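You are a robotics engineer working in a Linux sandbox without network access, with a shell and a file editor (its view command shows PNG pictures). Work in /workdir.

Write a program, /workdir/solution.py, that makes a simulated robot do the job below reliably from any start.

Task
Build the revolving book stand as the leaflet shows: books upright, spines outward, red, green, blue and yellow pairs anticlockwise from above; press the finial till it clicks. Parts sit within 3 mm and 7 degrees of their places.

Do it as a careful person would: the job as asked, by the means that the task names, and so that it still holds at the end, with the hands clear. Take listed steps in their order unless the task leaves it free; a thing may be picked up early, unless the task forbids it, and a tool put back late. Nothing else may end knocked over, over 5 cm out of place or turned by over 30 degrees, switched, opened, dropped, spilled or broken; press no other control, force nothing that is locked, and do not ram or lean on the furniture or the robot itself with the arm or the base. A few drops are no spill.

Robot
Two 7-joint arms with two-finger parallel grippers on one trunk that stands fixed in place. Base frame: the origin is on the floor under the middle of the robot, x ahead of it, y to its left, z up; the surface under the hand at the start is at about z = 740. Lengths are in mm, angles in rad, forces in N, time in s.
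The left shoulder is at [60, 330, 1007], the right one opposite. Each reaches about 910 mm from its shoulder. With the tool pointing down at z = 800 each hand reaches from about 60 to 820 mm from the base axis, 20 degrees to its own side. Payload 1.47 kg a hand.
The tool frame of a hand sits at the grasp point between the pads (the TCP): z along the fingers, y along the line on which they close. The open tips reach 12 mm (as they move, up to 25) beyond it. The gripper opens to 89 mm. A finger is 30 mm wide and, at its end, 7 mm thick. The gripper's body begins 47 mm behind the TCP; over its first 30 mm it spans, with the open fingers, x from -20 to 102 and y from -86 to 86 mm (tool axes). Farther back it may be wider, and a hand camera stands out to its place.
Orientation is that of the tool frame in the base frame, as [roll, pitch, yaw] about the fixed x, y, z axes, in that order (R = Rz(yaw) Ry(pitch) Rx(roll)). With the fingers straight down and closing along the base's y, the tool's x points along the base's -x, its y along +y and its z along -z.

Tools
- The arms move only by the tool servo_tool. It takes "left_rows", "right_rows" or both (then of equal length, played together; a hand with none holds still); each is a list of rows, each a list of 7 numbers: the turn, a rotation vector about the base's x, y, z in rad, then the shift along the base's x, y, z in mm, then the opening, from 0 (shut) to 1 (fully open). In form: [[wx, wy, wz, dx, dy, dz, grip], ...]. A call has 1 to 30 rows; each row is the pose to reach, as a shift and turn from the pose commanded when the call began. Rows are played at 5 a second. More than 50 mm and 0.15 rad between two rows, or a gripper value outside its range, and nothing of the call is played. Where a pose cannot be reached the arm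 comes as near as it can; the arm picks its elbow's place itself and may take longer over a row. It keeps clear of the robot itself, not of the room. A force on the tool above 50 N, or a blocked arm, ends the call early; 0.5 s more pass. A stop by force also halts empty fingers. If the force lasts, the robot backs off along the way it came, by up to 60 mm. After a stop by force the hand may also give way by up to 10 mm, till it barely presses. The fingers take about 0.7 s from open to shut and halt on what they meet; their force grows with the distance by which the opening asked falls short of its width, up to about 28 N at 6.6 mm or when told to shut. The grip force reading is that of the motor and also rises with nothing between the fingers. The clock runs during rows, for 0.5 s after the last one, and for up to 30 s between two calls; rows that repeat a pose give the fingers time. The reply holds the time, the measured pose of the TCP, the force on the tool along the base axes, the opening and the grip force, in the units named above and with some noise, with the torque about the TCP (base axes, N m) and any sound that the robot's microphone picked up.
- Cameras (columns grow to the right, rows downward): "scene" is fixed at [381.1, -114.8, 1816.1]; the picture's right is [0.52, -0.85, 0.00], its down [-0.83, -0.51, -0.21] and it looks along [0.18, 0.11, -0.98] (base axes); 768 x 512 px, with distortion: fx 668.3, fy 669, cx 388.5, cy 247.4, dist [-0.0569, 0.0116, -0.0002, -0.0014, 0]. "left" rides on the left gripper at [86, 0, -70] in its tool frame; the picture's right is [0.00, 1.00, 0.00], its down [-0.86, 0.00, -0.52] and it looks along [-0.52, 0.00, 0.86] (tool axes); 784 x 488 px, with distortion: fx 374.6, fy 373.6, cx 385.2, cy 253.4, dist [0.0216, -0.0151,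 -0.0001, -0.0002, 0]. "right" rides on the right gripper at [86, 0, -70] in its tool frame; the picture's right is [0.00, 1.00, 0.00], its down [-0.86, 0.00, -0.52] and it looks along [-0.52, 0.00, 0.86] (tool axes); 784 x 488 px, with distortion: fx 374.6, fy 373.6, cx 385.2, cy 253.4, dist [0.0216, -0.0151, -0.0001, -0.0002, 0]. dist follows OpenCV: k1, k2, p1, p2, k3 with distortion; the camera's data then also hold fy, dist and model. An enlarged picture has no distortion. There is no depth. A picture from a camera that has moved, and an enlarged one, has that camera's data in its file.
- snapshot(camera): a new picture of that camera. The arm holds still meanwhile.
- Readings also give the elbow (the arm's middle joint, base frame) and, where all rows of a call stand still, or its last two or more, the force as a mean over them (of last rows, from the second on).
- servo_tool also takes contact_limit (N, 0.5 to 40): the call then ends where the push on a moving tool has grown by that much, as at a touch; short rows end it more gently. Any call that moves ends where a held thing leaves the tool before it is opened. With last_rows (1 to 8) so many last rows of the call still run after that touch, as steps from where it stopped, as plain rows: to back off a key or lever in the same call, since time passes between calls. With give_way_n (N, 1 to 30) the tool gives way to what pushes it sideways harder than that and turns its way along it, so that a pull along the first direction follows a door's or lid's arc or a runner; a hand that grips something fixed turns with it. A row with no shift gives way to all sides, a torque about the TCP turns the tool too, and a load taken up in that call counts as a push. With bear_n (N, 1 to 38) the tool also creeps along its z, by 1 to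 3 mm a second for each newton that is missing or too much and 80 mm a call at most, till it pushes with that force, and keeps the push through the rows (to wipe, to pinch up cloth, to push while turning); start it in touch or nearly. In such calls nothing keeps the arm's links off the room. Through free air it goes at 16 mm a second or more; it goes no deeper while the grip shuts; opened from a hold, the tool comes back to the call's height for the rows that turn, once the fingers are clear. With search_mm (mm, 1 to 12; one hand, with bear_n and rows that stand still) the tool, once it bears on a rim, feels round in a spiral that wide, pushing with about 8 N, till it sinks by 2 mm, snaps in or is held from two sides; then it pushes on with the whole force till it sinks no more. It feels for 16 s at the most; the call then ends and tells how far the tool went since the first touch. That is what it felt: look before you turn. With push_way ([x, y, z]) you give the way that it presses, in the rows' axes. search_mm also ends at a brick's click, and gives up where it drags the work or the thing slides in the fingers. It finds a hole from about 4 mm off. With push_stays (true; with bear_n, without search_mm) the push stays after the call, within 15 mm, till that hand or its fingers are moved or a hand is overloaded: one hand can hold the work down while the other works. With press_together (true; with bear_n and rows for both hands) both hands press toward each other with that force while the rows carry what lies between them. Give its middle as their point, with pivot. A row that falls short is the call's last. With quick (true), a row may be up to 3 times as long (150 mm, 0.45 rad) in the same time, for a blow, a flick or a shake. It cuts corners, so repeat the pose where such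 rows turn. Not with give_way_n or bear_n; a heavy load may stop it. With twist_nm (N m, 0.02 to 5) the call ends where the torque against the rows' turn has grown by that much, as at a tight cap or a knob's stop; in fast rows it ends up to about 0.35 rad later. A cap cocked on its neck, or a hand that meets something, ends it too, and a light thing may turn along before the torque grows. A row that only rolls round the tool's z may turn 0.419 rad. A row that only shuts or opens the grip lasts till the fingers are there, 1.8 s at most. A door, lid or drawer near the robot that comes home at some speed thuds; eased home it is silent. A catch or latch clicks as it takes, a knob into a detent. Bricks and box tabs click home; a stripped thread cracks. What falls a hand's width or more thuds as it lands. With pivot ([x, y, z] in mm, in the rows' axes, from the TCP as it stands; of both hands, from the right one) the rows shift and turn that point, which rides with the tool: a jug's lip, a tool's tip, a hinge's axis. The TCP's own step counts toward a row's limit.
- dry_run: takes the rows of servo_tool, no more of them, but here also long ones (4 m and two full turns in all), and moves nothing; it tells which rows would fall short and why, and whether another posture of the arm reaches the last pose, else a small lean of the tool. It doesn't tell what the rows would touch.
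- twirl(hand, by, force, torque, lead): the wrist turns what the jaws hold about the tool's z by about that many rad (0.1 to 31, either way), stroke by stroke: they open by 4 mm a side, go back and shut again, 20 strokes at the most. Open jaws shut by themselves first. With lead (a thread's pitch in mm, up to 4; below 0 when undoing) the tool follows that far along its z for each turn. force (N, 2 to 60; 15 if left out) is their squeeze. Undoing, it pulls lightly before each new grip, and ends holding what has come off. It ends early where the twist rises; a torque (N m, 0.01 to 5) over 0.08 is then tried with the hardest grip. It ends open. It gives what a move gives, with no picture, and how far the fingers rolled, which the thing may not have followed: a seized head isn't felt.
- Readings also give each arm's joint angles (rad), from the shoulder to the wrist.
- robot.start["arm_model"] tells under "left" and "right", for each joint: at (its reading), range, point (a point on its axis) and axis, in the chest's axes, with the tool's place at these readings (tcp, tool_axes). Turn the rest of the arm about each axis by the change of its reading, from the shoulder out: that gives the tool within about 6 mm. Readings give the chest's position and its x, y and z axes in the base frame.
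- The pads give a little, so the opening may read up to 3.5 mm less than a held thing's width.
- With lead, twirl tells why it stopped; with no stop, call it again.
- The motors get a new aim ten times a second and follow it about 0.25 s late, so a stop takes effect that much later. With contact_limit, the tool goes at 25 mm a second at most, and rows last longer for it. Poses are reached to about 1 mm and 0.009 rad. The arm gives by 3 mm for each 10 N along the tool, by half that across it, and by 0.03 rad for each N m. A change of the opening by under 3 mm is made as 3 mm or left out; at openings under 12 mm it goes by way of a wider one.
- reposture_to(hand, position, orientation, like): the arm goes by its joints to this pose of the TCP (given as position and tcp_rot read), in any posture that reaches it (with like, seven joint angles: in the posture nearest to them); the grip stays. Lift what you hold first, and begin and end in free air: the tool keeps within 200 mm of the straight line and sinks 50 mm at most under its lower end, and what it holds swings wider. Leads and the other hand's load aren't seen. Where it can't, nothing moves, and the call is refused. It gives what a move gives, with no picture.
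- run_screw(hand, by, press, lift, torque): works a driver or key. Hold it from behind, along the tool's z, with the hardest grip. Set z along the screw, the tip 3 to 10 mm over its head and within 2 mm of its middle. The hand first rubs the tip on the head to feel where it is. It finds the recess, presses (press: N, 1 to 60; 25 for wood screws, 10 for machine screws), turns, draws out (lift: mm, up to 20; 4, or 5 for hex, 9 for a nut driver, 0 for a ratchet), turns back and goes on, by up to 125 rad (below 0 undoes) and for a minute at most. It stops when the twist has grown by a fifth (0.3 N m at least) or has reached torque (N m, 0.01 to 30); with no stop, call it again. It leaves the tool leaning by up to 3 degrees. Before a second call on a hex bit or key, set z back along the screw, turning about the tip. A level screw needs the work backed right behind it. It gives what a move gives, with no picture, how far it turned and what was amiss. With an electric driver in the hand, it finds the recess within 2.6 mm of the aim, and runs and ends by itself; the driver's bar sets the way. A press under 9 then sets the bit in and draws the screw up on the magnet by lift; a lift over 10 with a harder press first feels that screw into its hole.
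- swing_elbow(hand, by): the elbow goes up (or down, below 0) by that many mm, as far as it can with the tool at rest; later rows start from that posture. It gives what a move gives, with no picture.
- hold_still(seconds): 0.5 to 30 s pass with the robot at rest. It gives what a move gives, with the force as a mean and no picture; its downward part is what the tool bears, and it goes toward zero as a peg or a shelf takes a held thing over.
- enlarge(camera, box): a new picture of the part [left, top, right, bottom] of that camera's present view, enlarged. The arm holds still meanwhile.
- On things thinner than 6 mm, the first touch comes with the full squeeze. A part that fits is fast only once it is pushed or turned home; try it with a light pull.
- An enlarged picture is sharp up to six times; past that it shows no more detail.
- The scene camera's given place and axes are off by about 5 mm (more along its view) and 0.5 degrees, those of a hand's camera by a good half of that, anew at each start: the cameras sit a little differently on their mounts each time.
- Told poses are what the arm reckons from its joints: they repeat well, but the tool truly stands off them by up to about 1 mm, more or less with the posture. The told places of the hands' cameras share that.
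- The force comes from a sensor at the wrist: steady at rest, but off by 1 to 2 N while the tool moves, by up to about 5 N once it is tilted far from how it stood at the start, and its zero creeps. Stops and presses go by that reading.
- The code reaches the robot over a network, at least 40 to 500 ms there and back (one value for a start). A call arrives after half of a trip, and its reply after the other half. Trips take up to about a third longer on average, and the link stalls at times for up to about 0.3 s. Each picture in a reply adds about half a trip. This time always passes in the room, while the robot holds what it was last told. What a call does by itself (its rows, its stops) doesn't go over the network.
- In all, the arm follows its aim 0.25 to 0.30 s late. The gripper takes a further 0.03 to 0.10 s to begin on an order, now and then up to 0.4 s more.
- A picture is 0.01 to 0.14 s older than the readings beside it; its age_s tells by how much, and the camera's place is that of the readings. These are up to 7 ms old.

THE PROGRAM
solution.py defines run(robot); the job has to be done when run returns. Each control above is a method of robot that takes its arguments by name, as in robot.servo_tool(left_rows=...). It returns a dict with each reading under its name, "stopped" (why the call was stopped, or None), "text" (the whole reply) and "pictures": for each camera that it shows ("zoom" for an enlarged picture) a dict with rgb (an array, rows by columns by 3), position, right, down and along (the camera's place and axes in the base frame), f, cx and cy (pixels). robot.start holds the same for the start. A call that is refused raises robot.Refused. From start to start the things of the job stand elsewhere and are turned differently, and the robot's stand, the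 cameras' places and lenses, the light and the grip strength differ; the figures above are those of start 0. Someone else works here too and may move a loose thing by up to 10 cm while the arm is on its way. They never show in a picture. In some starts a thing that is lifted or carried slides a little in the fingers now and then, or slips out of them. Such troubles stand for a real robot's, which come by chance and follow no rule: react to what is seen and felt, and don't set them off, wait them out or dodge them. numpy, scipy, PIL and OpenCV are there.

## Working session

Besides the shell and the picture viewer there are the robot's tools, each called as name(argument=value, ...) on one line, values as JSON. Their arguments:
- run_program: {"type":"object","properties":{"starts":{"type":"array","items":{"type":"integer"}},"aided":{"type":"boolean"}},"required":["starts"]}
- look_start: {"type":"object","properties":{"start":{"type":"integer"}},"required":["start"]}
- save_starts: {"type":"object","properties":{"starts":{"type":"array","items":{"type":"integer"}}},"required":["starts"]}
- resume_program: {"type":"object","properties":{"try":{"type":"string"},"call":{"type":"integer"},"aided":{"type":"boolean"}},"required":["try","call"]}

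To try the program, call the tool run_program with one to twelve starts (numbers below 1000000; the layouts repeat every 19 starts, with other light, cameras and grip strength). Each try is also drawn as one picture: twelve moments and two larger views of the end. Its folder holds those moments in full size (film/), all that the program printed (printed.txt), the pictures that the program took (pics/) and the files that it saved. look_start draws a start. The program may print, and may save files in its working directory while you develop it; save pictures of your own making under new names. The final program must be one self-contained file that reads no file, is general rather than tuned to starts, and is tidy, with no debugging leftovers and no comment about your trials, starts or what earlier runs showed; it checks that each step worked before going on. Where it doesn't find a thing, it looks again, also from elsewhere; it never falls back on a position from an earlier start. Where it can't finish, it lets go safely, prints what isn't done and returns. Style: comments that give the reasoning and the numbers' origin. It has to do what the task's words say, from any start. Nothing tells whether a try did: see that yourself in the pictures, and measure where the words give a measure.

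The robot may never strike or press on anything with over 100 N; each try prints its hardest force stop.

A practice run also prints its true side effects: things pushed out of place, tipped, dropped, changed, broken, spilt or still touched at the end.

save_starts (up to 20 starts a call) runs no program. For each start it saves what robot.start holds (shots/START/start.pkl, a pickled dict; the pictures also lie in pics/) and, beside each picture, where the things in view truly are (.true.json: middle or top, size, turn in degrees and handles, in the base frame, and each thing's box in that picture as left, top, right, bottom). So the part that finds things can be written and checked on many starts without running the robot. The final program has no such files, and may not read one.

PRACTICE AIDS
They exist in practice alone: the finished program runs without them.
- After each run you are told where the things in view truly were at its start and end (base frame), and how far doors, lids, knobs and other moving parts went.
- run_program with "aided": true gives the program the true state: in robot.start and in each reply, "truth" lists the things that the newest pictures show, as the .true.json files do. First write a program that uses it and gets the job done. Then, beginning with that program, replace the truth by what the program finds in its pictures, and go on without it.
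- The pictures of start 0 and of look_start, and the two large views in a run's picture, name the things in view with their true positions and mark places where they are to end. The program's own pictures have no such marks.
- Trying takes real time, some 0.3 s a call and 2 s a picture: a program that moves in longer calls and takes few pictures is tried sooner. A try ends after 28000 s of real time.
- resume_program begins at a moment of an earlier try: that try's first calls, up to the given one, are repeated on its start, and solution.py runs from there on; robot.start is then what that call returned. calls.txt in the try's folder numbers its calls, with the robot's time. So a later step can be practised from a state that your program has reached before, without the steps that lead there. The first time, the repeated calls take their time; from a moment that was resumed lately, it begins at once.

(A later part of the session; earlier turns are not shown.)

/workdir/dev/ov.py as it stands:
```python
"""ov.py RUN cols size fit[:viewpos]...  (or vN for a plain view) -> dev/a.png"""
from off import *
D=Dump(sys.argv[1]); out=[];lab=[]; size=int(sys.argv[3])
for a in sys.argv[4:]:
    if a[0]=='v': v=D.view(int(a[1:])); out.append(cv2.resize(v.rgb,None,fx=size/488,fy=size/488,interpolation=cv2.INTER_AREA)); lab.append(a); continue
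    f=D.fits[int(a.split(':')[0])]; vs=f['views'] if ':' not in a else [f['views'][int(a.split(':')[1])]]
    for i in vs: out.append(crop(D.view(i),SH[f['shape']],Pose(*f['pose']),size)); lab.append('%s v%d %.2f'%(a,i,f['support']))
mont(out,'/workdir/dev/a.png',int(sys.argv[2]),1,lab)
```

```bash
cd /workdir && cat dev/lg.sh; W=210 dev/lg.sh 055_start203 415 462 '.' | cut -c1-210
```

```text
#!/bin/bash
# lg.sh RUN [from call] [to call] [egrep pattern]
awk -v a=${2:-0} -v b=${3:-99999} '$1>=a&&$1<=b' /workdir/runs/$1/log.txt | grep -E -- "${4:-.}" | sed 's/  */ /g; s/\[ /[/g; s/ \]/]/g; s/the force on the tool changed by as much.*/TOUCH/; s/(.contact_limit., /CL/' | cut -c1-${W:-200}
415 609 . r ser 2 [-0. 0. 4.] -> [632.7, -347.6, 829.0] F [-0.2, 0.2, -0.8] o 24.00 j357 [0.39 -0.26 0.09] 
416 610 . r ser 2 [-0. 0. 8.] -> [632.8, -347.9, 836.6] F [-0.3, 0.3, -0.7] o 24.00 j357 [0.4 -0.25 0.09] 
417 611 . r ser 3 [-0. 0. 16.] -> [632.4, -347.3, 853.2] F [0.1, 0.4, -0.9] o 24.00 j357 [0.4 -0.23 0.08] 
418 613 . r ser 3 [0. 0. 56.4] -> [632.7, -347.7, 909.4] F [0.4, 0.0, -0.5] o 24.00 j357 [0.42 -0.19 0.05] 
419 615 . r ser 9 [-244.4 96.5 51.1] -> [387.9, -251.2, 960.6] F [0.4, 0.2, -0.3] o 24.00 j357 [0.48 0.26 0.] 
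420 617 . r ser 4 [-0.8 125.7 -0.] -> [387.3, -125.3, 960.5] F [0.0, -0.1, -0.5] o 24.00 j357 [0.75 0.29 0.31] 
421 617 fit#372 book [118] s=0.56 [408.76 -125.7 884.16] yaw -179.75 lean [-2.24 0.18] step [-0.06 0. -0.03] [0. 0.02 -0.]
421 617 fit#373 book [118] s=0.56 [408.76 -125.7 884.17] yaw -179.75 lean [-2.22 0.18] step [-0.08 -0. -0.02] [0. 0.01 -0.]
421 617 fit#374 book [118] s=0.19 [403.57 -125.72 882.25] yaw -179.73 lean [2. 0.2] step [0.78 -0. 0.79] [-0. 0.04 0.]
421 617 fit#375 book [118] s=0.19 [397.4 -125.75 877.81] yaw -179.71 lean [8.55 0.22] step [-0.01 0. -0.02] [-0. 0.01 0.]
421 617 fit#376 book [118] s=0.56 [408.53 -125.7 883.94] yaw -179.75 lean [-1.68 0.18] step [-0.41 -0. 0.26] [-0. 0.46 0.]
421 617 fit#377 book [118] s=0.74 [408.76 -125.72 884.16] yaw -179.66 lean [-2.24 0.18] step [-0. 0.05 -0.] [-0. -0. 0.09]
421 617 SEE_LOAD red book n 27 moved [0.08 0.02 0.03] [0. 0.02 -0.09]
422 617 fit#378 lower deck [119] s=0.88 [476.65 -118.07 765.94] yaw 0.51 lean [-0.4 0.11] step [0.07 -0.37 0.7] [-0. -0.24 0.21]
423 619 . r ser 2 [-0.7 -0.5 -11.6] -> [386.5, -126.3, 948.8] F [-0.1, 0.1, -0.5] o 24.00 j357 [0.76 0.29 0.31] 
423 619 SETTLE [0.39 0.52 -0.12] yaw -0.11 lean [-0.13 -0.13]
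424 623 . r ser 16 [0.5 -0.1 -76.] CL4) -> [386.7, -126.0, 873.0] F [-0.2, -0.2, -0.2] o 24.00 j357 [0.85 0.23 0.38] 
425 623 fit#379 book [120] s=0.63 [408.03 -126.35 796.76] yaw -179.64 lean [-2.31 0.2] step [0.1 0. 0.23] [-0. 0.08 0.]
425 623 fit#380 book [120] s=0.63 [408.11 -126.35 796.91] yaw -179.64 lean [-2.49 0.2] step [0.18 -0. 0.32] [0. 0.25 -0.]
425 623 fit#381 book [120] s=0.22 [401.85 -126.38 794.58] yaw -179.63 lean [2.59 0.22] step [1.27 -0. 1.1] [0. -0.05 0.]
425 623 fit#382 book [120] s=0.44 [394.89 -126.41 790.19] yaw -179.61 lean [10.36 0.26] step [-0.04 0. 0.32] [0. -1.81 -0.]
425 623 fit#383 book [120] s=0.56 [407.67 -126.35 795.91] yaw -179.64 lean [-1.49 0.2] step [-0.38 -0. -0.02] [0. 0.26 0.]
425 623 fit#384 book [120] s=0.71 [408.03 -126.3 796.76] yaw -179.59 lean [-2.31 0.18] step [0. -0.01 -0.] [-0.02 -0. 0.05]
425 623 SEE_LOAD red book n 27 moved [-0.02 -0.05 -0.25] [0.02 0.08 -0.05]
426 623 fit#385 lower deck [121] s=0.89 [476.56 -118.07 765.97] yaw 0.55 lean [-0.46 0.1] step [-0.13 -0.01 0.03] [0.01 -0.06 0.04]
427 625 . r ser 2 [0.1 -0.1 -11.2] -> [387.2, -125.9, 861.9] F [-0.3, 0.0, -0.3] o 24.00 j357 [0.86 0.21 0.4] 
427 625 SETTLE [0.32 -0.2 0.24] yaw -0.21 lean [-0.16 -0.06]
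428 626 . r ser 1 [0. 0. -1.2] CL3) -> [387.4, -126.1, 860.8] F [0.3, 0.3, -0.5] o 24.00 j357 [0.87 0.2 0.41] 
429 627 . r ser 6 [0. 0. -8.1] CL3) -> [387.6, -125.7, 857.1] F [0.5, -0.1, 0.7] o 24.00 j357 [0.87 0.19 0.41] {'stopped': "stopped in row 5 (right hand): TOUCH
429 627 LOWER red book None [409.24 -126.01 780.96] 780.47
430 627 fit#386 book [122] s=0.96 [409.12 -125.8 780.77] yaw -179.61 lean [-2.1 0.18] step [-0.27 0. -0.07] [0. -0.31 -0.]
430 627 fit#387 book [122] s=1.00 [409.14 -125.8 781.05] yaw -179.61 lean [-1.91 0.18] step [-0.5 -0. 0.27] [-0. -0.5 0.]
430 627 fit#388 book [122] s=0.59 [402.35 -125.82 779.65] yaw -179.59 lean [2.46 0.19] step [1.88 0. 1.81] [-0. 0.14 0.]
430 627 fit#389 book [122] s=0.44 [397.2 -125.84 775.46] yaw -179.57 lean [10.35 0.23] step [-1.15 -0. 1.65] [-0. -1.22 0.]
430 627 fit#390 book [122] s=0.96 [408.95 -125.79 780.72] yaw -179.60 lean [-1.89 0.17] step [-0.33 0. 0.29] [-0. 0.48 0.]
430 627 fit#391 book [122] s=0.77 [409.12 -125.63 780.77] yaw -179.62 lean [-2.1 0.04] step [-0. -0.03 -0.] [-0.14 -0. -0.02]
430 627 SEE_LOAD red book n 27 moved [-0.05 -0.16 0.17] [0.13 -0.31 0.02]
431 629 . r ser 1 [0. 0. 0.] -> [387.5, -125.7, 857.0] F [0.1, -0.2, 0.3] o 30.00 j357 [0.87 0.19 0.41] 
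432 630 . r ser 3 [-8. -0.1 21.7] -> [379.6, -126.8, 878.6] F [-0.2, -0.2, 0.0] o 30.00 j357 [0.83 0.27 0.36] 
433 631 . r ser 3 [0. 0. 67.7] -> [379.6, -126.1, 946.0] F [0.1, 0.2, -0.1] o 30.00 j357 [0.73 0.3 0.32] 
434 632 . r swi 1 [0 0 0] -> [379.5, -126.1, 945.9] F [0.1, 0.3, -0.1] o 30.00 j357 [0.6 0.22 0.38] 
435 637 . r ser 20 [7.6 -0.2 1.4] -> [387.2, -126.0, 947.3] F [0.2, -0.1, 0.4] o 12.00 j357 [0.26 -0.03 -2.14] 
436 639 . r ser 4 [1.1 0. 0.2] -> [387.6, -126.4, 947.2] F [-0.3, 0.0, 0.2] o 12.00 j357 [0.18 -0.03 -2.56] 
437 639 fit#392 lower deck [123] s=0.87 [477.74 -118.17 765.9] yaw 0.37 lean [-0.51 0.23] step [1.13 0. -0.08] [-0.13 -0.05 -0.17]
437 639 fit#393 book [123] s=0.89 [410.41 -126.02 780.45] yaw -179.94 lean [-0.39 0.09] step [-0.22 0.62 0.12] [-0.14 -0.12 -0.15]
437 639 SEE_BOOK [22.44 -0.22 0.12] yaw -0.32 lean [-0.12 0.14]
438 640 . r ser 3 [-25.2 0.5 -49.9] -> [363.0, -126.1, 897.6] F [-0.1, 0.0, 0.0] o 12.00 j357 [0.21 -0.03 -2.5] 
439 645 . r ser 17 [-0.1 -0. -81.4] CL5) -> [362.8, -126.2, 816.1] F [0.4, 0.4, 0.6] o 12.00 j357 [0.24 -0.14 -2.4] 
440 647 . r ser 9 [26. -0.5 0.2] CL6) -> [388.6, -127.3, 816.4] F [-3.9, -0.9, 1.1] o 12.80 j357 [0.21 -0.17 -2.42] 
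441 648 . r ser 2 [-8. -0.1 -0.1] -> [381.1, -126.7, 816.6] F [0.2, -0.2, 0.1] o 12.00 j357 [0.22 -0.16 -2.42] {'heard': 'thud'}
442 650 . r ser 4 [0. 0. 131.4] -> [380.3, -126.9, 947.8] F [-0.1, 0.0, 0.3] o 12.00 j357 [0.21 -0.01 -2.56] {'heard': 'thud'}
443 650 fit#394 lower deck [124] s=0.84 [478.06 -118.4 765.94] yaw -8.23 lean [-0.45 0.26] step [0.37 -0.21 0.03] [-0.03 0.06 -8.6]
443 650 fit#395 book [124] s=0.33 [430.29 -121.19 780.56] yaw 178.23 lean [-0.51 0.09] step [1.22 2.06 -0.02] [-0.18 0.05 6.46]
443 650 fit#396 book [124] s=0.31 [426.5 -121.19 780.54] yaw 178.43 lean [-0.48 0.16] step [4.96 2.56 -0.] [-0.1 0.02 6.66]
443 650 PRINT red book 1, attempt 1: the red book does not stand on the deck
444 652 . r ser 6 [-33.7 21.6 12.] -> [347.2, -105.3, 960.1] F [-0.3, 0.1, 0.4] o 88.80 j357 [0.3 0.12 -2.] 
446 656 . r ser 12 [54. 12.3 -0.] -> [401.2, -93.3, 960.3] F [-0.1, 0.8, 0.1] o 88.30 j357 [0.46 0.1 -0.5] 
448 659 . r ser 12 [14.3 -53.7 -0.] -> [415.5, -147.1, 959.4] F [-0.1, 0.0, 0.0] o 88.30 j357 [0.56 0.16 0.84] 
450 662 . r ser 12 [-53. -16.1 0.] -> [362.6, -163.0, 960.1] F [0.1, 0.3, 0.4] o 88.30 j357 [0.73 0.4 2.2] 
451 664 . r swi 1 [0 0 0] -> [362.8, -162.9, 960.0] F [0.2, 0.2, -0.2] o 88.30 j357 [0.46 0.22 2.35] 
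452 664 fit#397 lower deck [125, 126, 127, 128] s=0.80 [477.45 -118.03 765.98] yaw -8.18 lean [-0.29 0.15] step [-0.51 0.21 0.05] [0.08 0.18 0.05]
452 664 fit#398 post [125, 126, 127, 128] s=0.13 [423.87 -41.93 773.41] yaw 104.30 lean [-2.04 -1.92] step [0.68 -0.23 0.84] [-2.2 -1.58 0.]
452 664 fit#399 post [125, 126, 127, 128] s=0.14 [421.47 -44.98 773.85] yaw 84.61 lean [-7.67 16.94] step [0.08 1.09 -2.77] [-9.7 -1.42 0.]
452 664 fit#400 post [125, 126, 127, 128] s=0.17 [421.75 -43.08 778.11] yaw 78.97 lean [9.71 38.96] step [0.32 0.57 2.01] [4.69 5.93 -0.]
452 664 fit#401 post [125, 126, 127, 128] s=0.21 [422.11 -42.61 778.] yaw 80.86 lean [7.3 49.24] step [-0.14 0.4 2.31] [1.23 -1.5 -0.]
452 664 fit#402 post [125, 126, 127, 128] s=0.12 [422.16 -44.23 775.76] yaw 102.95 lean [-7.33 14.73] step [0.38 0.25 -0.65] [-3.93 -1.4 0.]
452 664 fit#403 post [125, 126, 127, 128] s=0.17 [421.53 -45.88 777.62] yaw 92.63 lean [11.1 30.24] step [-1.9 0.46 0.09] [17.21 -6.06 -0.]
452 664 fit#404 post [125, 126, 127, 128] s=0.16 [423.48 -44.03 776.25] yaw 113.83 lean [-24.66 51.58] step [0.62 -0.73 -0.15] [-14.3 9.59 -0.]
452 664 fit#405 post [125, 126, 127, 128] s=0.13 [422.01 -44.22 775.67] yaw 121.32 lean [-7.26 14.76] step [0.52 0.1 -0.7] [1.7 -1.02 0.]
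452 664 fit#406 post [125, 126, 127, 128] s=0.15 [421.08 -44.62 776.93] yaw 122.39 lean [-19.26 29.67] step [0.21 1.19 0.62] [-0.97 1.83 -0.]
452 664 fit#407 post [125, 126, 127, 128] s=0.13 [424.08 -45.33 775.87] yaw 125.25 lean [-29.52 40.48] step [-0.47 -0.87 -1.75] [-4.29 2.6 -0.]
452 664 fit#408 post [125, 126, 127, 128] s=0.12 [421.62 -44.08 777.68] yaw 140.38 lean [-6.38 12.03] step [0.18 -0.03 1.33] [5.52 -4.95 0.]
452 664 fit#409 post [125, 126, 127, 128] s=0.12 [422.97 -43.68 776.91] yaw 142.53 lean [-31.95 22.91] step [-0.07 -0.94 0.28] [-1.17 6.35 0.]
452 664 fit#410 post [125, 126, 127, 128] s=0.11 [424.13 -44.26 776.79] yaw 141.09 lean [-38.65 30.72] step [-0.98 -1.28 -0.88] [0.92 1.9 -0.]
452 664 fit#411 post [125, 126, 127, 128] s=0.14 [421.83 -43.64 777.05] yaw 163.50 lean [-31.22 5.59] step [0.98 -0.45 0.66] [-4.06 14.07 0.]
452 664 fit#412 post [125, 126, 127, 128] s=0.14 [421.77 -43.93 777.16] yaw 162.99 lean [-31.06 7.54] step [0.08 -0.22 0.91] [-2.13 -2.59 -0.]
452 664 fit#413 post [125, 126, 127, 128] s=0.10 [423.33 -45.63 776.93] yaw 159.84 lean [-41.84 15.55] step [-1.38 0.75 -0.82] [2.63 -5.99 -0.]
452 664 fit#414 post [125, 126, 127, 128] s=0.13 [421.76 -43.69 776.91] yaw 179.15 lean [-31.16 5.61] step [0.85 -0.96 0.48] [6.48 13.62 0.]
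452 664 fit#415 post [125, 126, 127, 128] s=0.17 [421.3 -43.53 776.21] yaw -177.11 lean [-31.02 -2.78] step [0.85 -0.84 0.31] [-1.98 -3.53 -0.]
452 664 fit#416 post [125, 126, 127, 128] s=0.13 [422. -40.74 777.8] yaw -178.96 lean [-52.49 -0.36] step [-0.89 -3.71 0.95] [0.99 0.63 -0.]
452 664 fit#417 post [125, 126, 127, 128] s=0.14 [422.8 -42.61 773.14] yaw -159.61 lean [-8.13 4.53] step [-0.47 -1.75 -3.6] [7.03 -11.45 0.]
452 664 fit#418 post [125, 126, 127, 128] s=0.15 [421.04 -45.75 776.84] yaw -161.45 lean [-30.61 -4.95] step [1.05 0.56 1.2] [6.05 -4.07 -0.]
452 664 fit#419 post [125, 126, 127, 128] s=0.10 [422.19 -43.58 777.8] yaw -157.05 lean [-41.15 -16.76] step [-1.35 -0.75 0.64] [-1.5 -5.86 -0.]
452 664 fit#420 post [125, 126, 127, 128] s=0.14 [422.18 -46.58 778.17] yaw -139.27 lean [-6.55 2.64] step [0.49 1.33 1.97] [6.09 -14.12 0.]
452 664 fit#421 post [125, 126, 127, 128] s=0.10 [422.09 -43.18 775.57] yaw -137.23 lean [-27.56 -26.44] step [0.17 -1.02 -1.15] [-1.57 5.44 -0.]
452 664 fit#422 post [125, 126, 127, 128] s=0.09 [422.34 -42.39 777.95] yaw -143.55 lean [-40.32 -24.36] step [-2.06 -1.72 -0.19] [6.93 -1.96 0.]
452 664 fit#423 post [125, 126, 127, 128] s=0.15 [422.36 -45.26 779.48] yaw -118.61 lean [-6.23 -6.99] step [-0.47 0.4 3.03] [1.87 -8.06 -0.]
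452 664 fit#424 post [125, 126, 127, 128] s=0.16 [424.19 -44.38 774.92] yaw -113.75 lean [-8.86 -34.29] step [0.17 1.91 -1.86] [-7.75 0.69 0.]
452 664 fit#425 post [125, 126, 127, 128] s=0.14 [421.96 -44.38 777.51] yaw -113.77 lean [-17.58 -49.45] step [-0.59 -0.12 0.72] [-5.5 3.13 0.]
452 664 fit#426 post [125, 126, 127, 128] s=0.15 [422.34 -45.26 779.54] yaw -99.23 lean [-6.2 -7.] step [-0.41 0. 3.11] [4.86 -9.21 -0.]
452 664 fit#427 post [125, 126, 127, 128] s=0.15 [423.94 -44.36 774.73] yaw -100.37 lean [-8.79 -34.26] step [0.82 1.46 -1.64] [3.82 1.2 0.]
452 664 fit#428 post [125, 126, 127, 128] s=0.16 [419.18 -44.65 779.23] yaw -96.22 lean [-4.65 -57.06] step [-1.51 -2.96 2.23] [-2.41 5.99 -0.]
452 664 fit#429 post [125, 126, 127, 128] s=0.14 [422.09 -45.65 779.34] yaw -79.14 lean [-4.78 -4.49] step [-0.18 -0.64 2.99] [5.4 -13.51 0.]
452 664 fit#430 post [125, 126, 127, 128] s=0.14 [423.98 -44.3 774.7] yaw -86.72 lean [-8.87 -34.3] step [1.16 1.13 -1.43] [15.23 -1.52 -0.]
452 664 fit#431 post [125, 126, 127, 128] s=0.15 [423.2 -43.87 774.61] yaw -88.38 lean [-8.36 -34.57] step [0.66 0.47 -1.63] [15.02 -18.02 -0.]
452 664 fit#432 post [125, 126, 127, 128] s=0.15 [421.64 -42.31 776.72] yaw -57.95 lean [6.18 -8.47] step [-2.33 0.58 -0.43] [-0.96 -6.42 0.]
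452 664 fit#433 post [125, 126, 127, 128] s=0.13 [421.11 -44.75 777.44] yaw -62.82 lean [13.61 -39.13] step [-0.55 -1.45 0.55] [7.53 7.63 -0.]
452 664 fit#434 post [125, 126, 127, 128] s=0.09 [422.09 -44.3 777.81] yaw -58.77 lean [21.67 -38.66] step [-1.32 -0.15 0.65] [0.78 -4.77 -0.]
452 664 fit#435 post [125, 126, 127, 128] s=0.19 [419.18 -42.58 777.93] yaw -37.50 lean [15.46 -9.25] step [-3.81 -0.41 0.32] [-2.26 1.14 0.]
452 664 fit#436 post [125, 126, 127, 128] s=0.09 [422.61 -44.53 777.69] yaw -37.76 lean [28.54 -21.13] step [-0.32 0.12 1.15] [-0.73 2.7 0.]
452 664 fit#437 post [125, 126, 127, 128] s=0.12 [420.76 -43.43 778.16] yaw -34.72 lean [38.81 -23.13] step [-2.55 -0.03 -0.4] [-4.55 -3.7 -0.]
452 664 fit#438 post [125, 126, 127, 128] s=0.19 [421.01 -40.77 775.62] yaw -19.92 lean [12.64 -10.66] step [-2.06 2.84 -1.55] [6.23 -1.36 -0.]
452 664 fit#439 post [125, 126, 127, 128] s=0.20 [422.04 -41.5 774.33] yaw -10.53 lean [48.89 -2.11] step [0.73 3.09 -2.55] [-11.61 13.68 0.]
452 664 fit#440 post [125, 126, 127, 128] s=0.16 [424.36 -41.87 776.75] yaw -8.87 lean [52.13 -2.41] step [0.53 3.47 1.01] [-11.88 -0. 0.]
452 664 fit#441 post [125, 126, 127, 128] s=0.16 [419.8 -44.35 776.89] yaw 2.70 lean [14.8 3.84] step [-2.58 0.25 -0.37] [-3.22 -1.96 -0.]
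452 664 fit#442 post [125, 126, 127, 128] s=0.11 [422.18 -44.27 776.24] yaw 6.81 lean [21.92 11.18] step [-0.35 0.5 -0.36] [-10.4 -11.29 -0.]
452 664 fit#443 post [125, 126, 127, 128] s=0.19 [422.12 -41.56 772.94] yaw -2.70 lean [60.93 -3.74] step [3.06 2.68 -2.34] [5.44 9.78 0.]
452 664 fit#444 post [125, 126, 127, 128] s=0.15 [422.08 -43.66 776.76] yaw 24.37 lean [11.98 14.52] step [-0.01 1.09 0.25] [-8.71 -0.17 0.]
452 664 fit#445 post [125, 126, 127, 128] s=0.17 [420.62 -45.27 776.49] yaw 31.23 lean [12.11 26.13] step [-1.94 0.48 -1.22] [-19.23 -11.42 0.]
452 664 fit#446 post [125, 126, 127, 128] s=0.13 [423.02 -43.63 776.32] yaw 21.98 lean [43.52 16.42] step [0.62 0.47 0.62] [-0.21 -3.24 0.]
452 664 fit#447 post [125, 126, 127, 128] s=0.16 [421.15 -46.89 776.66] yaw 43.02 lean [12.54 16.72] step [-2.32 -0.95 -0.61] [-3.71 3.68 0.]
452 664 fit#448 post [125, 126, 127, 128] s=0.18 [420.94 -45.03 776.6] yaw 47.33 lean [11.82 26.02] step [-1.49 0.82 -0.78] [-10.73 -7.24 0.]
452 664 fit#449 post [125, 126, 127, 128] s=0.10 [421.34 -44.34 775.6] yaw 46.21 lean [31.95 37.38] step [0.35 0.9 -1.1] [-5.54 1.95 -0.]
452 664 fit#450 post [125, 126, 127, 128] s=0.14 [421.77 -43.56 776.77] yaw 60.52 lean [12.2 14.5] step [0.45 0.73 0.39] [4.21 1.56 0.]
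452 664 fit#451 post [125, 126, 127, 128] s=0.18 [420.7 -45.33 776.52] yaw 62.39 lean [12.07 26.17] step [-1.49 1.02 -0.87] [-1.09 -5.19 0.]
452 664 fit#452 post [125, 126, 127, 128] s=0.21 [421.87 -42.44 777.81] yaw 71.91 lean [7.78 47.9] step [-0.22 1.76 1.95] [-13.15 -4. -0.]
452 664 fit#453 post [125, 126, 127, 128] s=0.13 [403.53 -173.03 772.44] yaw -165.68 lean [-0.64 -0.26] step [0.64 0.13 -0.32] [-0.31 0.44 -0.]
< truncated lines 121-193 >
...52.06 -6.48] step [1.23 -0.58 1.7] [8.02 1.13 -0.]
452 664 fit#527 post [125, 126, 127, 128] s=0.12 [534.3 -191.17 777.66] yaw 21.61 lean [16.43 6.] step [1.73 -0.32 0.73] [0.7 0.57 0.]
452 664 fit#528 post [125, 126, 127, 128] s=0.17 [534.13 -193.06 780.59] yaw 15.29 lean [37.88 2.32] step [-0.85 -2.39 3.1] [11.19 2.42 -0.]
452 664 fit#529 post [125, 126, 127, 128] s=0.09 [532.35 -189.47 777.55] yaw 23.04 lean [57.8 21.53] step [0.88 2.06 0.51] [-1.42 15.91 0.]
452 664 fit#530 post [125, 126, 127, 128] s=0.13 [531.88 -192.58 776.68] yaw 42.16 lean [13.05 13.6] step [-0.77 -0.3 -1.07] [-1.12 1.9 -0.]
452 664 fit#531 post [125, 126, 127, 128] s=0.09 [531.84 -191.66 778.7] yaw 44.01 lean [17.31 21.8] step [-1.36 0.51 0.71] [-4.23 -6.18 -0.]
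452 664 fit#532 post [125, 126, 127, 128] s=0.10 [531.33 -194.32 777.99] yaw 38.31 lean [30.56 20.17] step [-2.56 -1.45 -1.83] [5. -13.75 -0.]
452 664 fit#533 post [125, 126, 127, 128] s=0.13 [532.77 -190.47 777.11] yaw 61.71 lean [7.24 13.47] step [1.11 0.26 0.] [0.38 -1.83 0.]
452 664 fit#534 post [125, 126, 127, 128] s=0.10 [530.79 -190.54 777.47] yaw 64.98 lean [11.68 35.8] step [0.21 2.17 0.08] [-5.36 3.48 -0.]
452 664 fit#535 post [125, 126, 127, 128] s=0.16 [531.72 -190.92 777.85] yaw 73.84 lean [0.85 40.33] step [-0.65 1.56 0.28] [-16.92 -14.06 0.]
452 664 fit#536 post [125, 126, 127, 128] s=0.15 [531.46 -190.24 777.95] yaw 82.68 lean [2.87 37.18] step [1.67 1.27 0.71] [-1.88 19.96 0.]
452 664 fit#537 post [125, 126, 127, 128] s=0.17 [530.86 -190.25 777.74] yaw 82.89 lean [2.94 37.55] step [0.84 1.85 0.86] [-1.81 3.16 0.]
452 664 fit#538 post [125, 126, 127, 128] s=0.16 [531.08 -190.51 777.94] yaw 84.45 lean [1.35 39.86] step [-0.26 1.67 0.94] [-3.68 -11.94 0.]
452 664 fit#539 post [125, 126, 127, 128] s=0.14 [533.06 -190.49 776.11] yaw 101.66 lean [-5.81 29.91] step [1.78 -0.79 -1.06] [0.4 13.18 0.]
452 664 fit#540 post [125, 126, 127, 128] s=0.15 [532.15 -191.06 778.29] yaw 96.75 lean [0.49 40.53] step [0.19 -0.07 0.99] [8.34 5.25 -0.]
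452 664 fit#541 post [125, 126, 127, 128] s=0.24 [535.27 -195.59 777.67] yaw 103.60 lean [-12.72 59.65] step [-2.55 -1.83 -3.44] [-2.12 11.14 -0.]
452 664 fit#542 post [125, 126, 127, 128] s=0.13 [532.22 -189.54 778.31] yaw 116.81 lean [-8.76 36.6] step [2.18 -1.24 1.23] [10.99 18.99 0.]
452 664 fit#543 post [125, 126, 127, 128] s=0.20 [534.08 -191.9 776.16] yaw 122.45 lean [-23.61 37.58] step [0.25 -1.16 -1.75] [-0.97 12.18 0.]
452 664 fit#544 post [125, 126, 127, 128] s=0.21 [533.12 -192.63 777.13] yaw 123.68 lean [-27.91 42.43] step [-0.38 0.09 -1.18] [-2.32 3.32 0.]
452 664 fit#545 post [125, 126, 127, 128] s=0.16 [533.53 -191.35 781.04] yaw 148.39 lean [-37.58 9.91] step [-1.07 -0.36 3.04] [-14.21 19.22 0.]
452 664 fit#546 post [125, 126, 127, 128] s=0.20 [533.45 -193.5 781.6] yaw 139.20 lean [-32.86 30.85] step [-3.49 0.77 2.24] [3.96 13.46 0.]
452 664 fit#547 post [125, 126, 127, 128] s=0.20 [533.25 -194.71 779.96] yaw 141.87 lean [-39.13 29.6] step [-3.49 1.98 -0.45] [-0.07 1.37 -0.]
452 664 fit#548 post [125, 126, 127, 128] s=0.21 [535.28 -190.15 780.53] yaw 166.70 lean [-44.92 3.69] step [-2.14 -1.91 2.03] [-9.54 26.67 0.]
452 664 fit#549 post [125, 126, 127, 128] s=0.19 [531.06 -194.12 776.85] yaw 165.34 lean [-40.85 6.37] step [1.04 3.05 -0.2] [-5.72 6.53 -0.]
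452 664 fit#550 post [125, 126, 127, 128] s=0.19 [532.79 -194. 777.86] yaw 169.10 lean [-54.95 5.98] step [-0.84 2.51 -0.6] [-9.03 3.21 -0.]
452 664 fit#551 post [125, 126, 127, 128] s=0.14 [533.64 -193.44 779.44] yaw 176.11 lean [-19. 17.09] step [-1.58 1.29 1.46] [17.55 1.83 -0.]
452 664 fit#552 post [125, 126, 127, 128] s=0.20 [532.42 -192.72 775.31] yaw 178.82 lean [-42.09 3.71] step [1.57 0.96 -1.74] [4.82 7.4 0.]
452 664 fit#553 post [125, 126, 127, 128] s=0.27 [533.02 -193.33 779.56] yaw -177.40 lean [-62.74 -2.47] step [-1.56 1.8 0.88] [-0.93 11.01 -0.]
452 664 fit#554 post [125, 126, 127, 128] s=0.13 [535.46 -192.49 776.99] yaw -156.71 lean [-18.68 -11.86] step [-2.01 2.09 -1.19] [-4.35 4.6 -0.]
452 664 fit#555 post [125, 126, 127, 128] s=0.16 [531.46 -192.3 777.89] yaw -164.39 lean [-47.77 -6.83] step [1.21 -0.04 0.96] [9.4 13.15 -0.]
452 664 fit#556 post [125, 126, 127, 128] s=0.28 [533.09 -193.59 779.68] yaw -172.52 lean [-62.86 -2.29] step [-1.3 1.51 1.4] [17.04 9.48 -0.]
452 664 fit#557 post [125, 126, 127, 128] s=0.13 [533.72 -190.86 776.61] yaw -135.21 lean [-8.44 -19.89] step [-1. 0.6 -1.25] [-9.25 2.59 0.]
452 664 fit#558 post [125, 126, 127, 128] s=0.15 [532.19 -190.78 774.3] yaw -130.27 lean [-8.2 -28.46] step [1.24 -0.28 -2.88] [-15.4 -8.2 0.]
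452 664 fit#559 post [125, 126, 127, 128] s=0.12 [531.9 -189.66 777.81] yaw -134.16 lean [-32.89 -36.83] step [-0.74 -1.64 -0.45] [-5.04 2.17 -0.]
452 664 fit#560 post [125, 126, 127, 128] s=0.14 [533.66 -190.84 776.34] yaw -117.37 lean [-8.2 -20.18] step [-0.66 0.77 -1.44] [-2.44 4.63 0.]
452 664 fit#561 post [125, 126, 127, 128] s=0.13 [533.39 -188.52 776.54] yaw -112.72 lean [-8.34 -37.05] step [-1.96 -0.33 -2.55] [-9.28 3. -0.]
452 664 fit#562 post [125, 126, 127, 128] s=0.09 [532.62 -193.52 779.43] yaw -119.55 lean [-24.08 -43.68] step [-0.46 0.99 2.51] [1.73 1.73 -0.]
452 664 fit#563 book [125, 126, 127, 128] s=0.17 [430.19 -120.27 777.62] yaw -178.76 lean [-0.5 0.28] step [1.89 -5.88 -2.87] [0.05 -0.02 0.87]
452 664 fit#564 book [125, 126, 127, 128] s=0.19 [484.7 -344.99 737.77] yaw 136.33 lean [0.03 0.01] step [4.45 3.02 -2.23] [0.02 -0.02 1.33]
452 664 fit#565 book [125, 126, 127, 128] s=0.18 [584.52 -306.84 741.18] yaw 113.61 lean [-0.01 -0.01] step [-0.12 8.01 1.18] [-0.01 -0.01 3.61]
452 664 fit#566 book [125, 126, 127, 128] s=0.17 [522.16 -379.89 743.34] yaw 124.38 lean [0.01 0.01] step [-3.69 -3.72 3.34] [0.01 0. -0.62]
452 664 fit#567 book [125, 126, 127, 128] s=0.18 [476.89 -327.86 746.77] yaw 135.80 lean [-0.02 -0.01] step [-2.29 -0.36 -1.23] [-0.02 0.01 0.8]
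452 664 fit#568 book [125, 126, 127, 128] s=0.19 [426.68 -121.48 779.74] yaw -176.92 lean [-0.16 0.16] step [-7.13 -4.18 -0.36] [0.05 0. 2.78]
452 664 fit#569 book [125, 126, 127, 128] s=0.25 [653.12 -347.9 751.01] yaw -177.93 lean [0.02 -0.02] step [-0.85 1.13 3.01] [-0. -0.02 -0.46]
452 664 fit#570 book [125, 126, 127, 128] s=0.14 [406.66 -128.38 781.48] yaw 179.88 lean [-0.17 0.1] step [0.92 2.66 1.42] [-0.01 0.01 -0.41]
452 664 fit#571 book [125, 126, 127, 128] s=0.20 [419.34 -219.71 744.17] yaw -89.93 lean [-4.02 30.08] step [0.38 -4.53 -3.69] [3.24 -0.53 -2.1]
452 664 fit#572 book [125, 126, 127, 128] s=0.16 [427.29 -197.46 739.11] yaw -87.22 lean [-11.26 2.85] step [-4.36 -0.9 -3.95] [11.19 -1.82 2.23]
452 664 fit#573 book [125, 126, 127, 128] s=0.27 [411.45 -215.91 755.31] yaw -103.09 lean [17.66 30.8] step [0.33 -0.04 6.48] [-12.82 -5.1 2.61]
452 664 fit#574 book [125, 126, 127, 128] s=0.16 [419.01 -196. 738.19] yaw -92.76 lean [-5.22 1.7] step [-5.01 -6.61 -4.47] [5.43 0.03 5.57]
452 664 fit#575 book [125, 126, 127, 128] s=0.28 [417.4 -240.12 770.63] yaw -98.36 lean [8.13 80.88] step [3.11 -1.41 2.51] [-2.96 -4.58 2.24]
452 664 fit#576 book [125, 126, 127, 128] s=0.27 [417.36 -240.11 770.81] yaw -98.30 lean [8.07 80.91] step [0.14 -0.08 -0.] [0.05 -0.06 -0.01]
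452 664 fit#577 book [125, 126, 127, 128] s=0.21 [417.89 -238.94 765.43] yaw 82.47 lean [7.41 81.5] step [2.92 -0.14 1.6] [-0.71 0.06 -1.58]
452 664 fit#578 book [125, 126, 127, 128] s=0.23 [421.83 -245.07 762.48] yaw -94.86 lean [3.88 82.82] step [1.18 0.92 -2.11] [0.95 6.13 -9.]
452 664 fit#579 book [125, 126, 127, 128] s=0.32 [423.78 -171.91 763.52] yaw 81.49 lean [-8.45 -81.33] step [-2.27 5.17 -1.37] [-4.02 -2.39 2.1]
452 664 fit#580 book [125, 126, 127, 128] s=0.30 [423.48 -171.85 763.] yaw 81.64 lean [-8.31 -81.46] step [-0.51 0.24 -0.] [0.13 -0.01 -0.49]
452 664 fit#581 book [125, 126, 127, 128] s=0.25 [423.35 -171.99 763.06] yaw -98.21 lean [-8.15 -81.37] step [-1.22 -0.26 0.15] [-0.27 0.88 -0.51]
452 664 fit#582 book [125, 126, 127, 128] s=0.25 [432.77 -173.27 763.78] yaw 81.92 lean [-8.42 -81.39] step [-1.89 -3.91 -0.7] [-3.78 -2.16 -10.66]
452 664 fit#583 book [125, 126, 127, 128] s=0.30 [418.85 -240.32 770.78] yaw -95.74 lean [5.69 82.89] step [2.26 0.29 2.83] [-2.37 -4.92 -3.83]
452 664 fit#584 book [125, 126, 127, 128] s=0.31 [418.21 -240.22 770.83] yaw -96.49 lean [6.4 82.33] step [0.08 -0.22 0.03] [-0.71 0.05 0.51]
452 664 fit#585 book [125, 126, 127, 128] s=0.22 [418.84 -239.09 765.61] yaw 83.52 lean [6.47 82.29] step [2.82 -0.38 1.6] [0.78 -0.06 -0.56]
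452 664 fit#586 book [125, 126, 127, 128] s=0.27 [414.92 -239.79 770.43] yaw -98.02 lean [8.88 80.22] step [2.04 -1.55 2.97] [-4.92 -4.62 -11.99]
452 664 fit#587 book [125, 126, 127, 128] s=0.26 [414.76 -239.76 770.56] yaw -98.19 lean [9.06 80.06] step [0.14 -0.02 -0.] [-0.19 -0.02 -0.24]
452 664 fit#588 book [125, 126, 127, 128] s=0.18 [412.97 -238.55 765.76] yaw 81.41 lean [9.22 80.23] step [1.37 2.73 1.24] [0.51 -0.78 0.77]
452 664 fit#589 post [125, 126, 127, 128] s=0.20 [406.73 99.2 748.75] yaw -0.00 lean [0.8 -0.39] step [2.91 6.86 -1.26] [0.39 0.8 0.]
452 664 fit#590 post [125, 126, 127, 128] s=0.13 [400.13 11.46 747.37] yaw 0.00 lean [-0.04 -0.12] step [1.59 0.35 -2.63] [0.12 -0.04 -0.]
452 664 fit#591 post [125, 126, 127, 128] s=0.13 [423.08 -41.27 772.47] yaw 81.82 lean [-0.54 -1.13] step [2.11 -0.24 -0.05] [-0.06 -1.3 0.]
452 664 fit#592 post [125, 126, 127, 128] s=0.16 [402.41 -175.65 772.31] yaw 171.81 lean [-0.07 1.3] step [0.99 1.73 -0.45] [1.16 -0.06 -0.]
452 664 fit#593 post [125, 126, 127, 128] s=0.09 [531.86 -192.87 777.38] yaw -98.18 lean [-0.42 0.51] step [1.07 -0.58 3.92] [0.17 -0.34 0.]
452 664 fit#594 post [125, 126, 127, 128] s=0.00 [477.5 -461.5 750.] yaw -0.00 lean [0. 0.] step [0. 0. 0.] [0. 0. 0.]
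452 664 fit#595 post [125, 126, 127, 128] s=0.00 [477.5 -405.5 750.] yaw -0.00 lean [0. 0.] step [0. 0. 0.] [0. 0. 0.]
452 664 fit#596 post [125, 126, 127, 128] s=0.32 [473.41 -353.23 742.44] yaw 0.00 lean [0.28 0.24] step [-3.85 -3.53 -7.56] [-0.24 0.28 -0.]
452 664 fit#597 post [125, 126, 127, 128] s=0.27 [479.27 -288.94 752.08] yaw -0.00 lean [-0.06 0.24] step [1.72 4.76 2.08] [-0.24 -0.06 -0.]
452 664 fit#598 post [125, 126, 127, 128] s=0.20 [451.81 -263.64 820.11] yaw 38.95 lean [37.76 -0.48] step [2.89 5.72 2.96] [-2.78 -8.54 -0.]
452 664 fit#599 post [125, 126, 127, 128] s=0.19 [486.71 -265.92 836.69] yaw 42.92 lean [-0.8 1.] step [-1.01 -0.29 -0.23] [-3.04 1.01 -0.]
452 664 fit#600 post [125, 126, 127, 128] s=0.16 [459.85 -256.61 819.91] yaw -21.29 lean [30.81 -7.96] step [4.1 0.62 -1.19] [-3.62 -3.03 -0.]
452 664 fit#601 post [125, 126, 127, 128] s=0.22 [484.1 -252.78 829.84] yaw -23.66 lean [1.5 -8.28] step [5.14 4.06 -2.17] [7.04 -3.48 0.]
452 664 fit#602 post [125, 126, 127, 128] s=0.16 [519.88 -289.86 734.59] yaw -74.28 lean [-35.73 20.66] step [-0.71 -4.27 4.3] [3.2 -0.72 0.]
452 664 fit#603 post [125, 126, 127, 128] s=0.14 [504.23 -279.72 722.43] yaw -83.53 lean [-9.51 -0.74] step [6.39 -1.7 1.06] [7.08 1.72 -0.]
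452 664 fit#604 post [125, 126, 127, 128] s=0.16 [520.09 -289.12 734.78] yaw -56.38 lean [-36.05 20.09] step [-2.07 -4.07 1.42] [0.21 -3.73 -0.]
452 664 fit#605 post [125, 126, 127, 128] s=0.13 [508.61 -281.74 723.46] yaw -62.31 lean [-14.16 10.52] step [0.71 0.45 -2.09] [6.13 -13.37 0.]
452 664 fit#606 post [125, 126, 127, 128] s=0.15 [519.96 -289.34 734.69] yaw -51.63 lean [-35.84 20.22] step [-0.83 -4.25 -0.68] [-0.88 -4.47 -0.]
452 664 fit#607 post [125, 126, 127, 128] s=0.12 [505.39 -276.97 727.77] yaw -56.53 lean [-12.02 7.3] step [0.94 0.57 2.25] [4.58 -10.12 0.]
452 664 fit#608 post [125, 126, 127, 128] s=0.56 [476.88 -242.94 747.78] yaw -0.15 lean [89.68 -0.15] step [-0.54 -2.44 4.18] [5.15 0.29 -0.]
452 664 fit#609 post [125, 126, 127, 128] s=0.36 [444.12 -247.08 751.78] yaw 3.53 lean [85.81 3.53] step [-2.85 -1.69 1.34] [1.47 2.26 -0.]
452 664 fit#610 post [125, 126, 127, 128] s=0.27 [505.78 -243.72 743.67] yaw -0.57 lean [82.35 -0.57] step [-3.18 -4.71 2.85] [0.57 -7.63 -0.]
452 664 fit#611 post [125, 126, 127, 128] s=0.24 [395.95 -377.22 750.97] yaw 87.67 lean [2.33 84.95] step [0.21 0.56 -0.42] [2.33 -4.48 0.]
452 664 fit#612 post [125, 126, 127, 128] s=0.29 [411.79 -249.46 750.1] yaw 0.04 lean [89.02 0.04] step [-2.26 -3.86 -1.06] [4.96 0.98 0.]
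452 664 fit#613 post [125, 126, 127, 128] s=0.29 [559.19 -260.54 749.44] yaw -178.78 lean [-87.29 -1.23] step [7.62 -6.58 -1.68] [-6.23 2.42 0.]
452 664 fit#614 post [125, 126, 127, 128] s=0.23 [422.33 278.38 740.65] yaw 115.31 lean [-25.31 64.69] step [6.74 -2.48 -1.51] [-0.31 0.46 0.]
452 664 fit#615 post [125, 126, 127, 128] s=0.31 [628.54 -246.89 754.07] yaw 178.39 lean [-83.53 1.58] step [-1.72 3.17 1.38] [-3.4 6.27 -0.]
452 664 fit#616 post [125, 126, 127, 128] s=0.19 [396.57 -346.27 760.74] yaw 88.53 lean [1.47 88.33] step [-5.06 0.68 0.71] [1.47 0.8 0.]
452 664 fit#617 post [125, 126, 127, 128] s=0.28 [429.17 -263.09 746.28] yaw -2.79 lean [87.21 -2.79] step [0.65 5.53 0.11] [2.79 -0.08 0.]
452 664 fit#618 post [125, 126, 127, 128] s=0.31 [398.13 -409.45 753.74] yaw 92.06 lean [-2.05 85.76] step [4.43 2.34 -2.39] [2.94 3.71 -0.]
452 664 fit#619 post [125, 126, 127, 128] s=0.21 [393.82 -127.95 742.62] yaw 90.18 lean [-0.18 87.25] step [6.72 -0.37 1.35] [2.82 2.74 0.]
452 664 fit#620 post [125, 126, 127, 128] s=0.28 [402.88 -143.85 746.64] yaw 87.49 lean [2.51 85.4] step [3.66 -10.88 2.78] [5.51 3.86 0.]
452 664 fit#621 post [125, 126, 127, 128] s=0.22 [385.55 -133.76 747.06] yaw 90.79 lean [-0.79 88.94] step [0.54 6.6 0.75] [5.21 0.71 0.]
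452 664 fit#622 post [125, 126, 127, 128] s=0.22 [384.12 -137.31 746.07] yaw 89.47 lean [0.53 88.47] step [-0.3 9.19 -1.48] [3.53 -1.43 -0.]
452 664 fit#623 post [125, 126, 127, 128] s=0.19 [402.08 -137.53 750.89] yaw 107.26 lean [-17.24 72.17] step [-0.12 4.56 0.39] [-11.27 4.45 -0.]
452 664 fit#624 post [125, 126, 127, 128] s=0.20 [402.29 -137.51 751.61] yaw 107.37 lean [-17.36 71.87] step [-0.28 6.24 1.75] [-14.39 5.12 -0.]
452 664 RESTOCK missing [('post', None), ('post', None), ('book', 'red')] 3 post [477. -243. 748.] -0 up [-1. 0. -0.01]; blue book [523. -459. 745.] -14; yellow book [560. -347. 747.] -180; yellow book [581. -5
453 698 . r ser 19 [-32.4 -317.2 110.] -> [330.5, -480.0, 1070.4] F [0.3, 0.1, 0.6] o 0.00 j357 [-0.75 -0.53 -0.41] 
454 700 . r swi 1 [0 0 0] -> [330.2, -479.9, 1069.9] F [-0.1, 0.3, 1.0] o 0.00 j357 [-0.19 0.37 -1.24] 
456 701 . r swi 1 [0 0 0] -> [329.9, -480.1, 1070.3] F [0.0, 0.0, 0.8] o 0.00 j357 [-0.2 0.37 -1.23] 
457 704 . r ser 8 [-0.1 280. -0.] -> [329.8, -200.1, 1069.3] F [-0.1, -0.7, 0.5] o 0.00 j357 [0.7 0.74 0.06] 
458 705 . r swi 1 [0 0 0] -> [329.9, -200.0, 1069.3] F [0.9, 0.2, 1.1] o 0.00 j357 [0.37 -0.08 0.82] 
460 708 . r ser 8 [270. -50. 0.1] -> [600.2, -250.2, 1069.9] F [0.2, 0.1, 0.5] o 0.00 j357 [0.06 -0.13 0.26] 
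462 711 . r ser 12 [-70. -270. -0.] -> [529.2, -520.3, 1070.3] F [0.1, 0.5, 0.0] o 0.00 j357 [-0.62 0.63 -2.22] 
```

```bash
cd /workdir && python3 dev/ov.py 055_start203 2 760 v121 v123 v124 v125; W=200 dev/lg.sh 055_start203 355 415 ' \. |STEP|PRINT' | tail -42
```

```text
358 536 . r ser 3 [0. 0. 84.2] -> [476.3, -403.2, 957.1] F [-0.1, 0.5, 0.3] o 12.80 j357 [0.01 -0.01 -0.96] 
359 541 . r ser 20 [-0.1 123.9 20.3] -> [476.4, -279.1, 977.0] F [-0.1, -0.2, -0.2] o 12.80 j357 [0.33 0.07 2.02] 
360 542 . r ser 1 [0. 0. -0.] -> [476.4, -279.2, 976.9] F [-0.1, -0.2, -0.1] o 12.80 j357 [0.33 0.07 2.02] 
361 543 . r ser 4 [-64.7 94.6 -0.] -> [411.4, -184.8, 977.0] F [-0.1, -0.4, 0.0] o 12.80 j357 [0.51 0.19 2.18] 
364 546 . r ser 5 [-6.1 -6. -84.1] -> [405.2, -190.9, 892.4] F [0.0, -0.1, 0.2] o 12.80 j357 [0.55 0.18 2.2] 
367 548 . r ser 2 [6.4 7.6 -15.] -> [412.4, -182.9, 877.9] F [-0.2, 0.0, -0.3] o 12.80 j357 [0.57 0.15 2.24] 
368 550 . r ser 6 [0. 0. -7.] CL4) -> [412.2, -183.1, 871.3] F [0.0, -0.4, 0.4] o 12.80 j357 [0.58 0.14 2.25] 
369 552 . r ser 7 [0. 0. -8.4] CL4) -> [412.7, -182.9, 865.6] F [-0.1, 0.3, 0.8] o 12.80 j357 [0.58 0.13 2.25] {'stopped': "stopped in row 7 (right hand): TOUCH
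370 553 . r ser 1 [0. 0. 0.] -> [412.4, -183.0, 865.3] F [-0.3, 0.2, 0.4] o 27.60 j357 [0.58 0.13 2.25] 
371 554 . r ser 3 [0. 0. 80.5] -> [412.4, -182.7, 946.1] F [-0.2, 0.1, 0.1] o 27.60 j357 [0.53 0.19 2.2] 
373 556 . r ser 3 [-41.6 17.2 0.2] -> [370.5, -166.3, 945.8] F [0.2, -0.5, 0.3] o 27.60 j357 [0.54 0.26 2.23] 
374 556 STEP post 4
375 559 . r ser 10 [105.1 -248.3 -0.2] -> [475.7, -414.2, 946.2] F [0.1, 0.1, 0.0] o 27.60 j357 [0.37 0.06 2.9] 
377 561 . r ser 3 [-1.8 -43.4 -0.1] -> [474.3, -458.0, 946.3] F [-0.4, -0.1, 0.1] o 27.60 j357 [0.3 0.04 2.55] 
378 562 . r ser 3 [-0.1 0.1 -46.8] -> [473.4, -457.5, 899.4] F [0.0, -0.2, 0.0] o 27.60 j357 [0.3 0.02 2.57] 
380 564 . r ser 3 [0. 0. 46.8] -> [473.0, -457.1, 946.0] F [-0.1, 0.1, -0.1] o 27.60 j357 [0.29 0.04 2.55] 
381 569 . r ser 20 [2. -1.7 0.2] -> [475.8, -459.1, 946.4] F [0.0, 0.2, -0.2] o 27.60 j357 [0.13 0.02 -0.18] 
382 570 . r ser 2 [0.1 -0.1 -0.] -> [476.2, -459.3, 946.2] F [0.2, -0.2, 0.3] o 27.60 j357 [0.12 0.02 -0.31] 
383 573 . r ser 13 [-0. -0. -63.] CL5) -> [475.5, -459.2, 883.3] F [0.0, 0.0, 0.6] o 27.60 j357 [0.12 0.01 -0.3] 
384 576 . r ser 8 [-0. 0.1 -38.3] CL5) -> [475.6, -459.1, 844.8] F [0.1, 0.2, 0.3] o 27.60 j357 [0.12 -0.01 -0.3] 
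385 577 . r ser 1 [0. 0. 0.] -> [475.6, -459.1, 844.7] F [-0.1, -0.2, 0.3] o 13.20 j357 [0.12 -0.01 -0.3] 
387 578 . r ser 2 [0. -0. 4.] -> [475.4, -459.1, 848.7] F [-0.1, 0.3, -0.4] o 13.20 j357 [0.12 -0. -0.3] 
388 579 . r ser 2 [0. -0. 8.] -> [476.0, -458.9, 857.4] F [-0.2, 0.0, -0.4] o 13.20 j357 [0.11 0. -0.3] 
389 581 . r ser 3 [0. -0. 16.] -> [475.9, -458.9, 873.1] F [0.2, 0.1, 0.1] o 13.20 j357 [0.11 0. -0.3] 
390 582 . r ser 3 [0. 0. 53.6] -> [475.6, -458.7, 926.5] F [0.0, 0.4, 0.0] o 13.20 j357 [0.11 0.02 -0.31] 
391 584 . r ser 7 [0.5 180.6 51.] -> [476.7, -278.2, 977.3] F [0.3, -0.2, 0.1] o 13.20 j357 [0.43 0.08 0.45] 
392 586 . r ser 4 [65.7 95.7 0.1] -> [542.1, -182.7, 977.4] F [0.1, -0.2, 0.1] o 13.20 j357 [0.55 -0.08 0.74] 
395 588 . r ser 5 [6.8 -5.9 -84.3] -> [548.4, -188.8, 893.5] F [0.0, 0.8, 0.0] o 13.20 j357 [0.51 -0.15 0.78] 
398 590 . r ser 2 [-7.5 6.1 -15.1] -> [541.0, -182.3, 878.4] F [-0.1, 0.3, 0.0] o 13.20 j357 [0.51 -0.15 0.79] 
399 592 . r ser 6 [0. 0. -7.2] CL4) -> [541.8, -182.6, 870.9] F [0.5, -0.3, 0.7] o 13.20 j357 [0.51 -0.16 0.8] 
400 594 . r ser 6 [0. 0. -7.7] CL4) -> [541.8, -182.3, 865.8] F [0.0, 0.4, 3.3] o 13.20 j357 [0.51 -0.16 0.8] 
401 595 . r ser 1 [0. 0. 0.] -> [541.5, -182.4, 863.4] F [-0.1, 0.3, 0.0] o 28.10 j357 [0.5 -0.17 0.81] 
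402 596 . r ser 3 [0. 0. 82.7] -> [541.1, -182.4, 946.1] F [0.2, 0.0, -0.2] o 28.10 j357 [0.52 -0.08 0.74] 
404 598 . r ser 3 [-17. -41.7 -0.2] -> [524.5, -224.4, 945.5] F [-0.1, 0.1, 0.2] o 28.10 j357 [0.48 -0.02 0.63] 
405 598 STEP red book 1
406 600 . r ser 5 [107.7 -78. 0.2] -> [632.3, -302.9, 946.0] F [-0.4, -0.1, 0.2] o 32.90 j357 [0.47 -0.2 0.17] 
408 602 . r ser 3 [-1.4 -46.8 -0.] -> [631.0, -349.4, 945.9] F [-0.2, 0.1, 0.2] o 32.90 j357 [0.45 -0.18 0.05] 
409 604 . r ser 4 [-0.1 0.1 -89.5] -> [630.6, -349.7, 856.1] F [0.0, 0.2, 0.1] o 32.90 j357 [0.41 -0.23 0.08] 
411 605 . r ser 2 [2.2 1.3 -12.] -> [632.9, -347.8, 844.7] F [-0.1, 0.2, 0.5] o 32.90 j357 [0.41 -0.24 0.08] 
412 606 . r ser 4 [-0. -0. -19.6] CL5) -> [632.6, -347.8, 824.9] F [0.0, -0.3, 0.5] o 32.90 j357 [0.39 -0.26 0.09] 
413 608 . r ser 1 [0. 0. 0.] -> [632.6, -347.7, 825.0] F [-0.2, -0.4, 0.4] o 24.00 j357 [0.39 -0.26 0.09] 
415 609 . r ser 2 [-0. 0. 4.] -> [632.7, -347.6, 829.0] F [-0.2, 0.2, -0.8] o 24.00 j357 [0.39 -0.26 0.09] 
```

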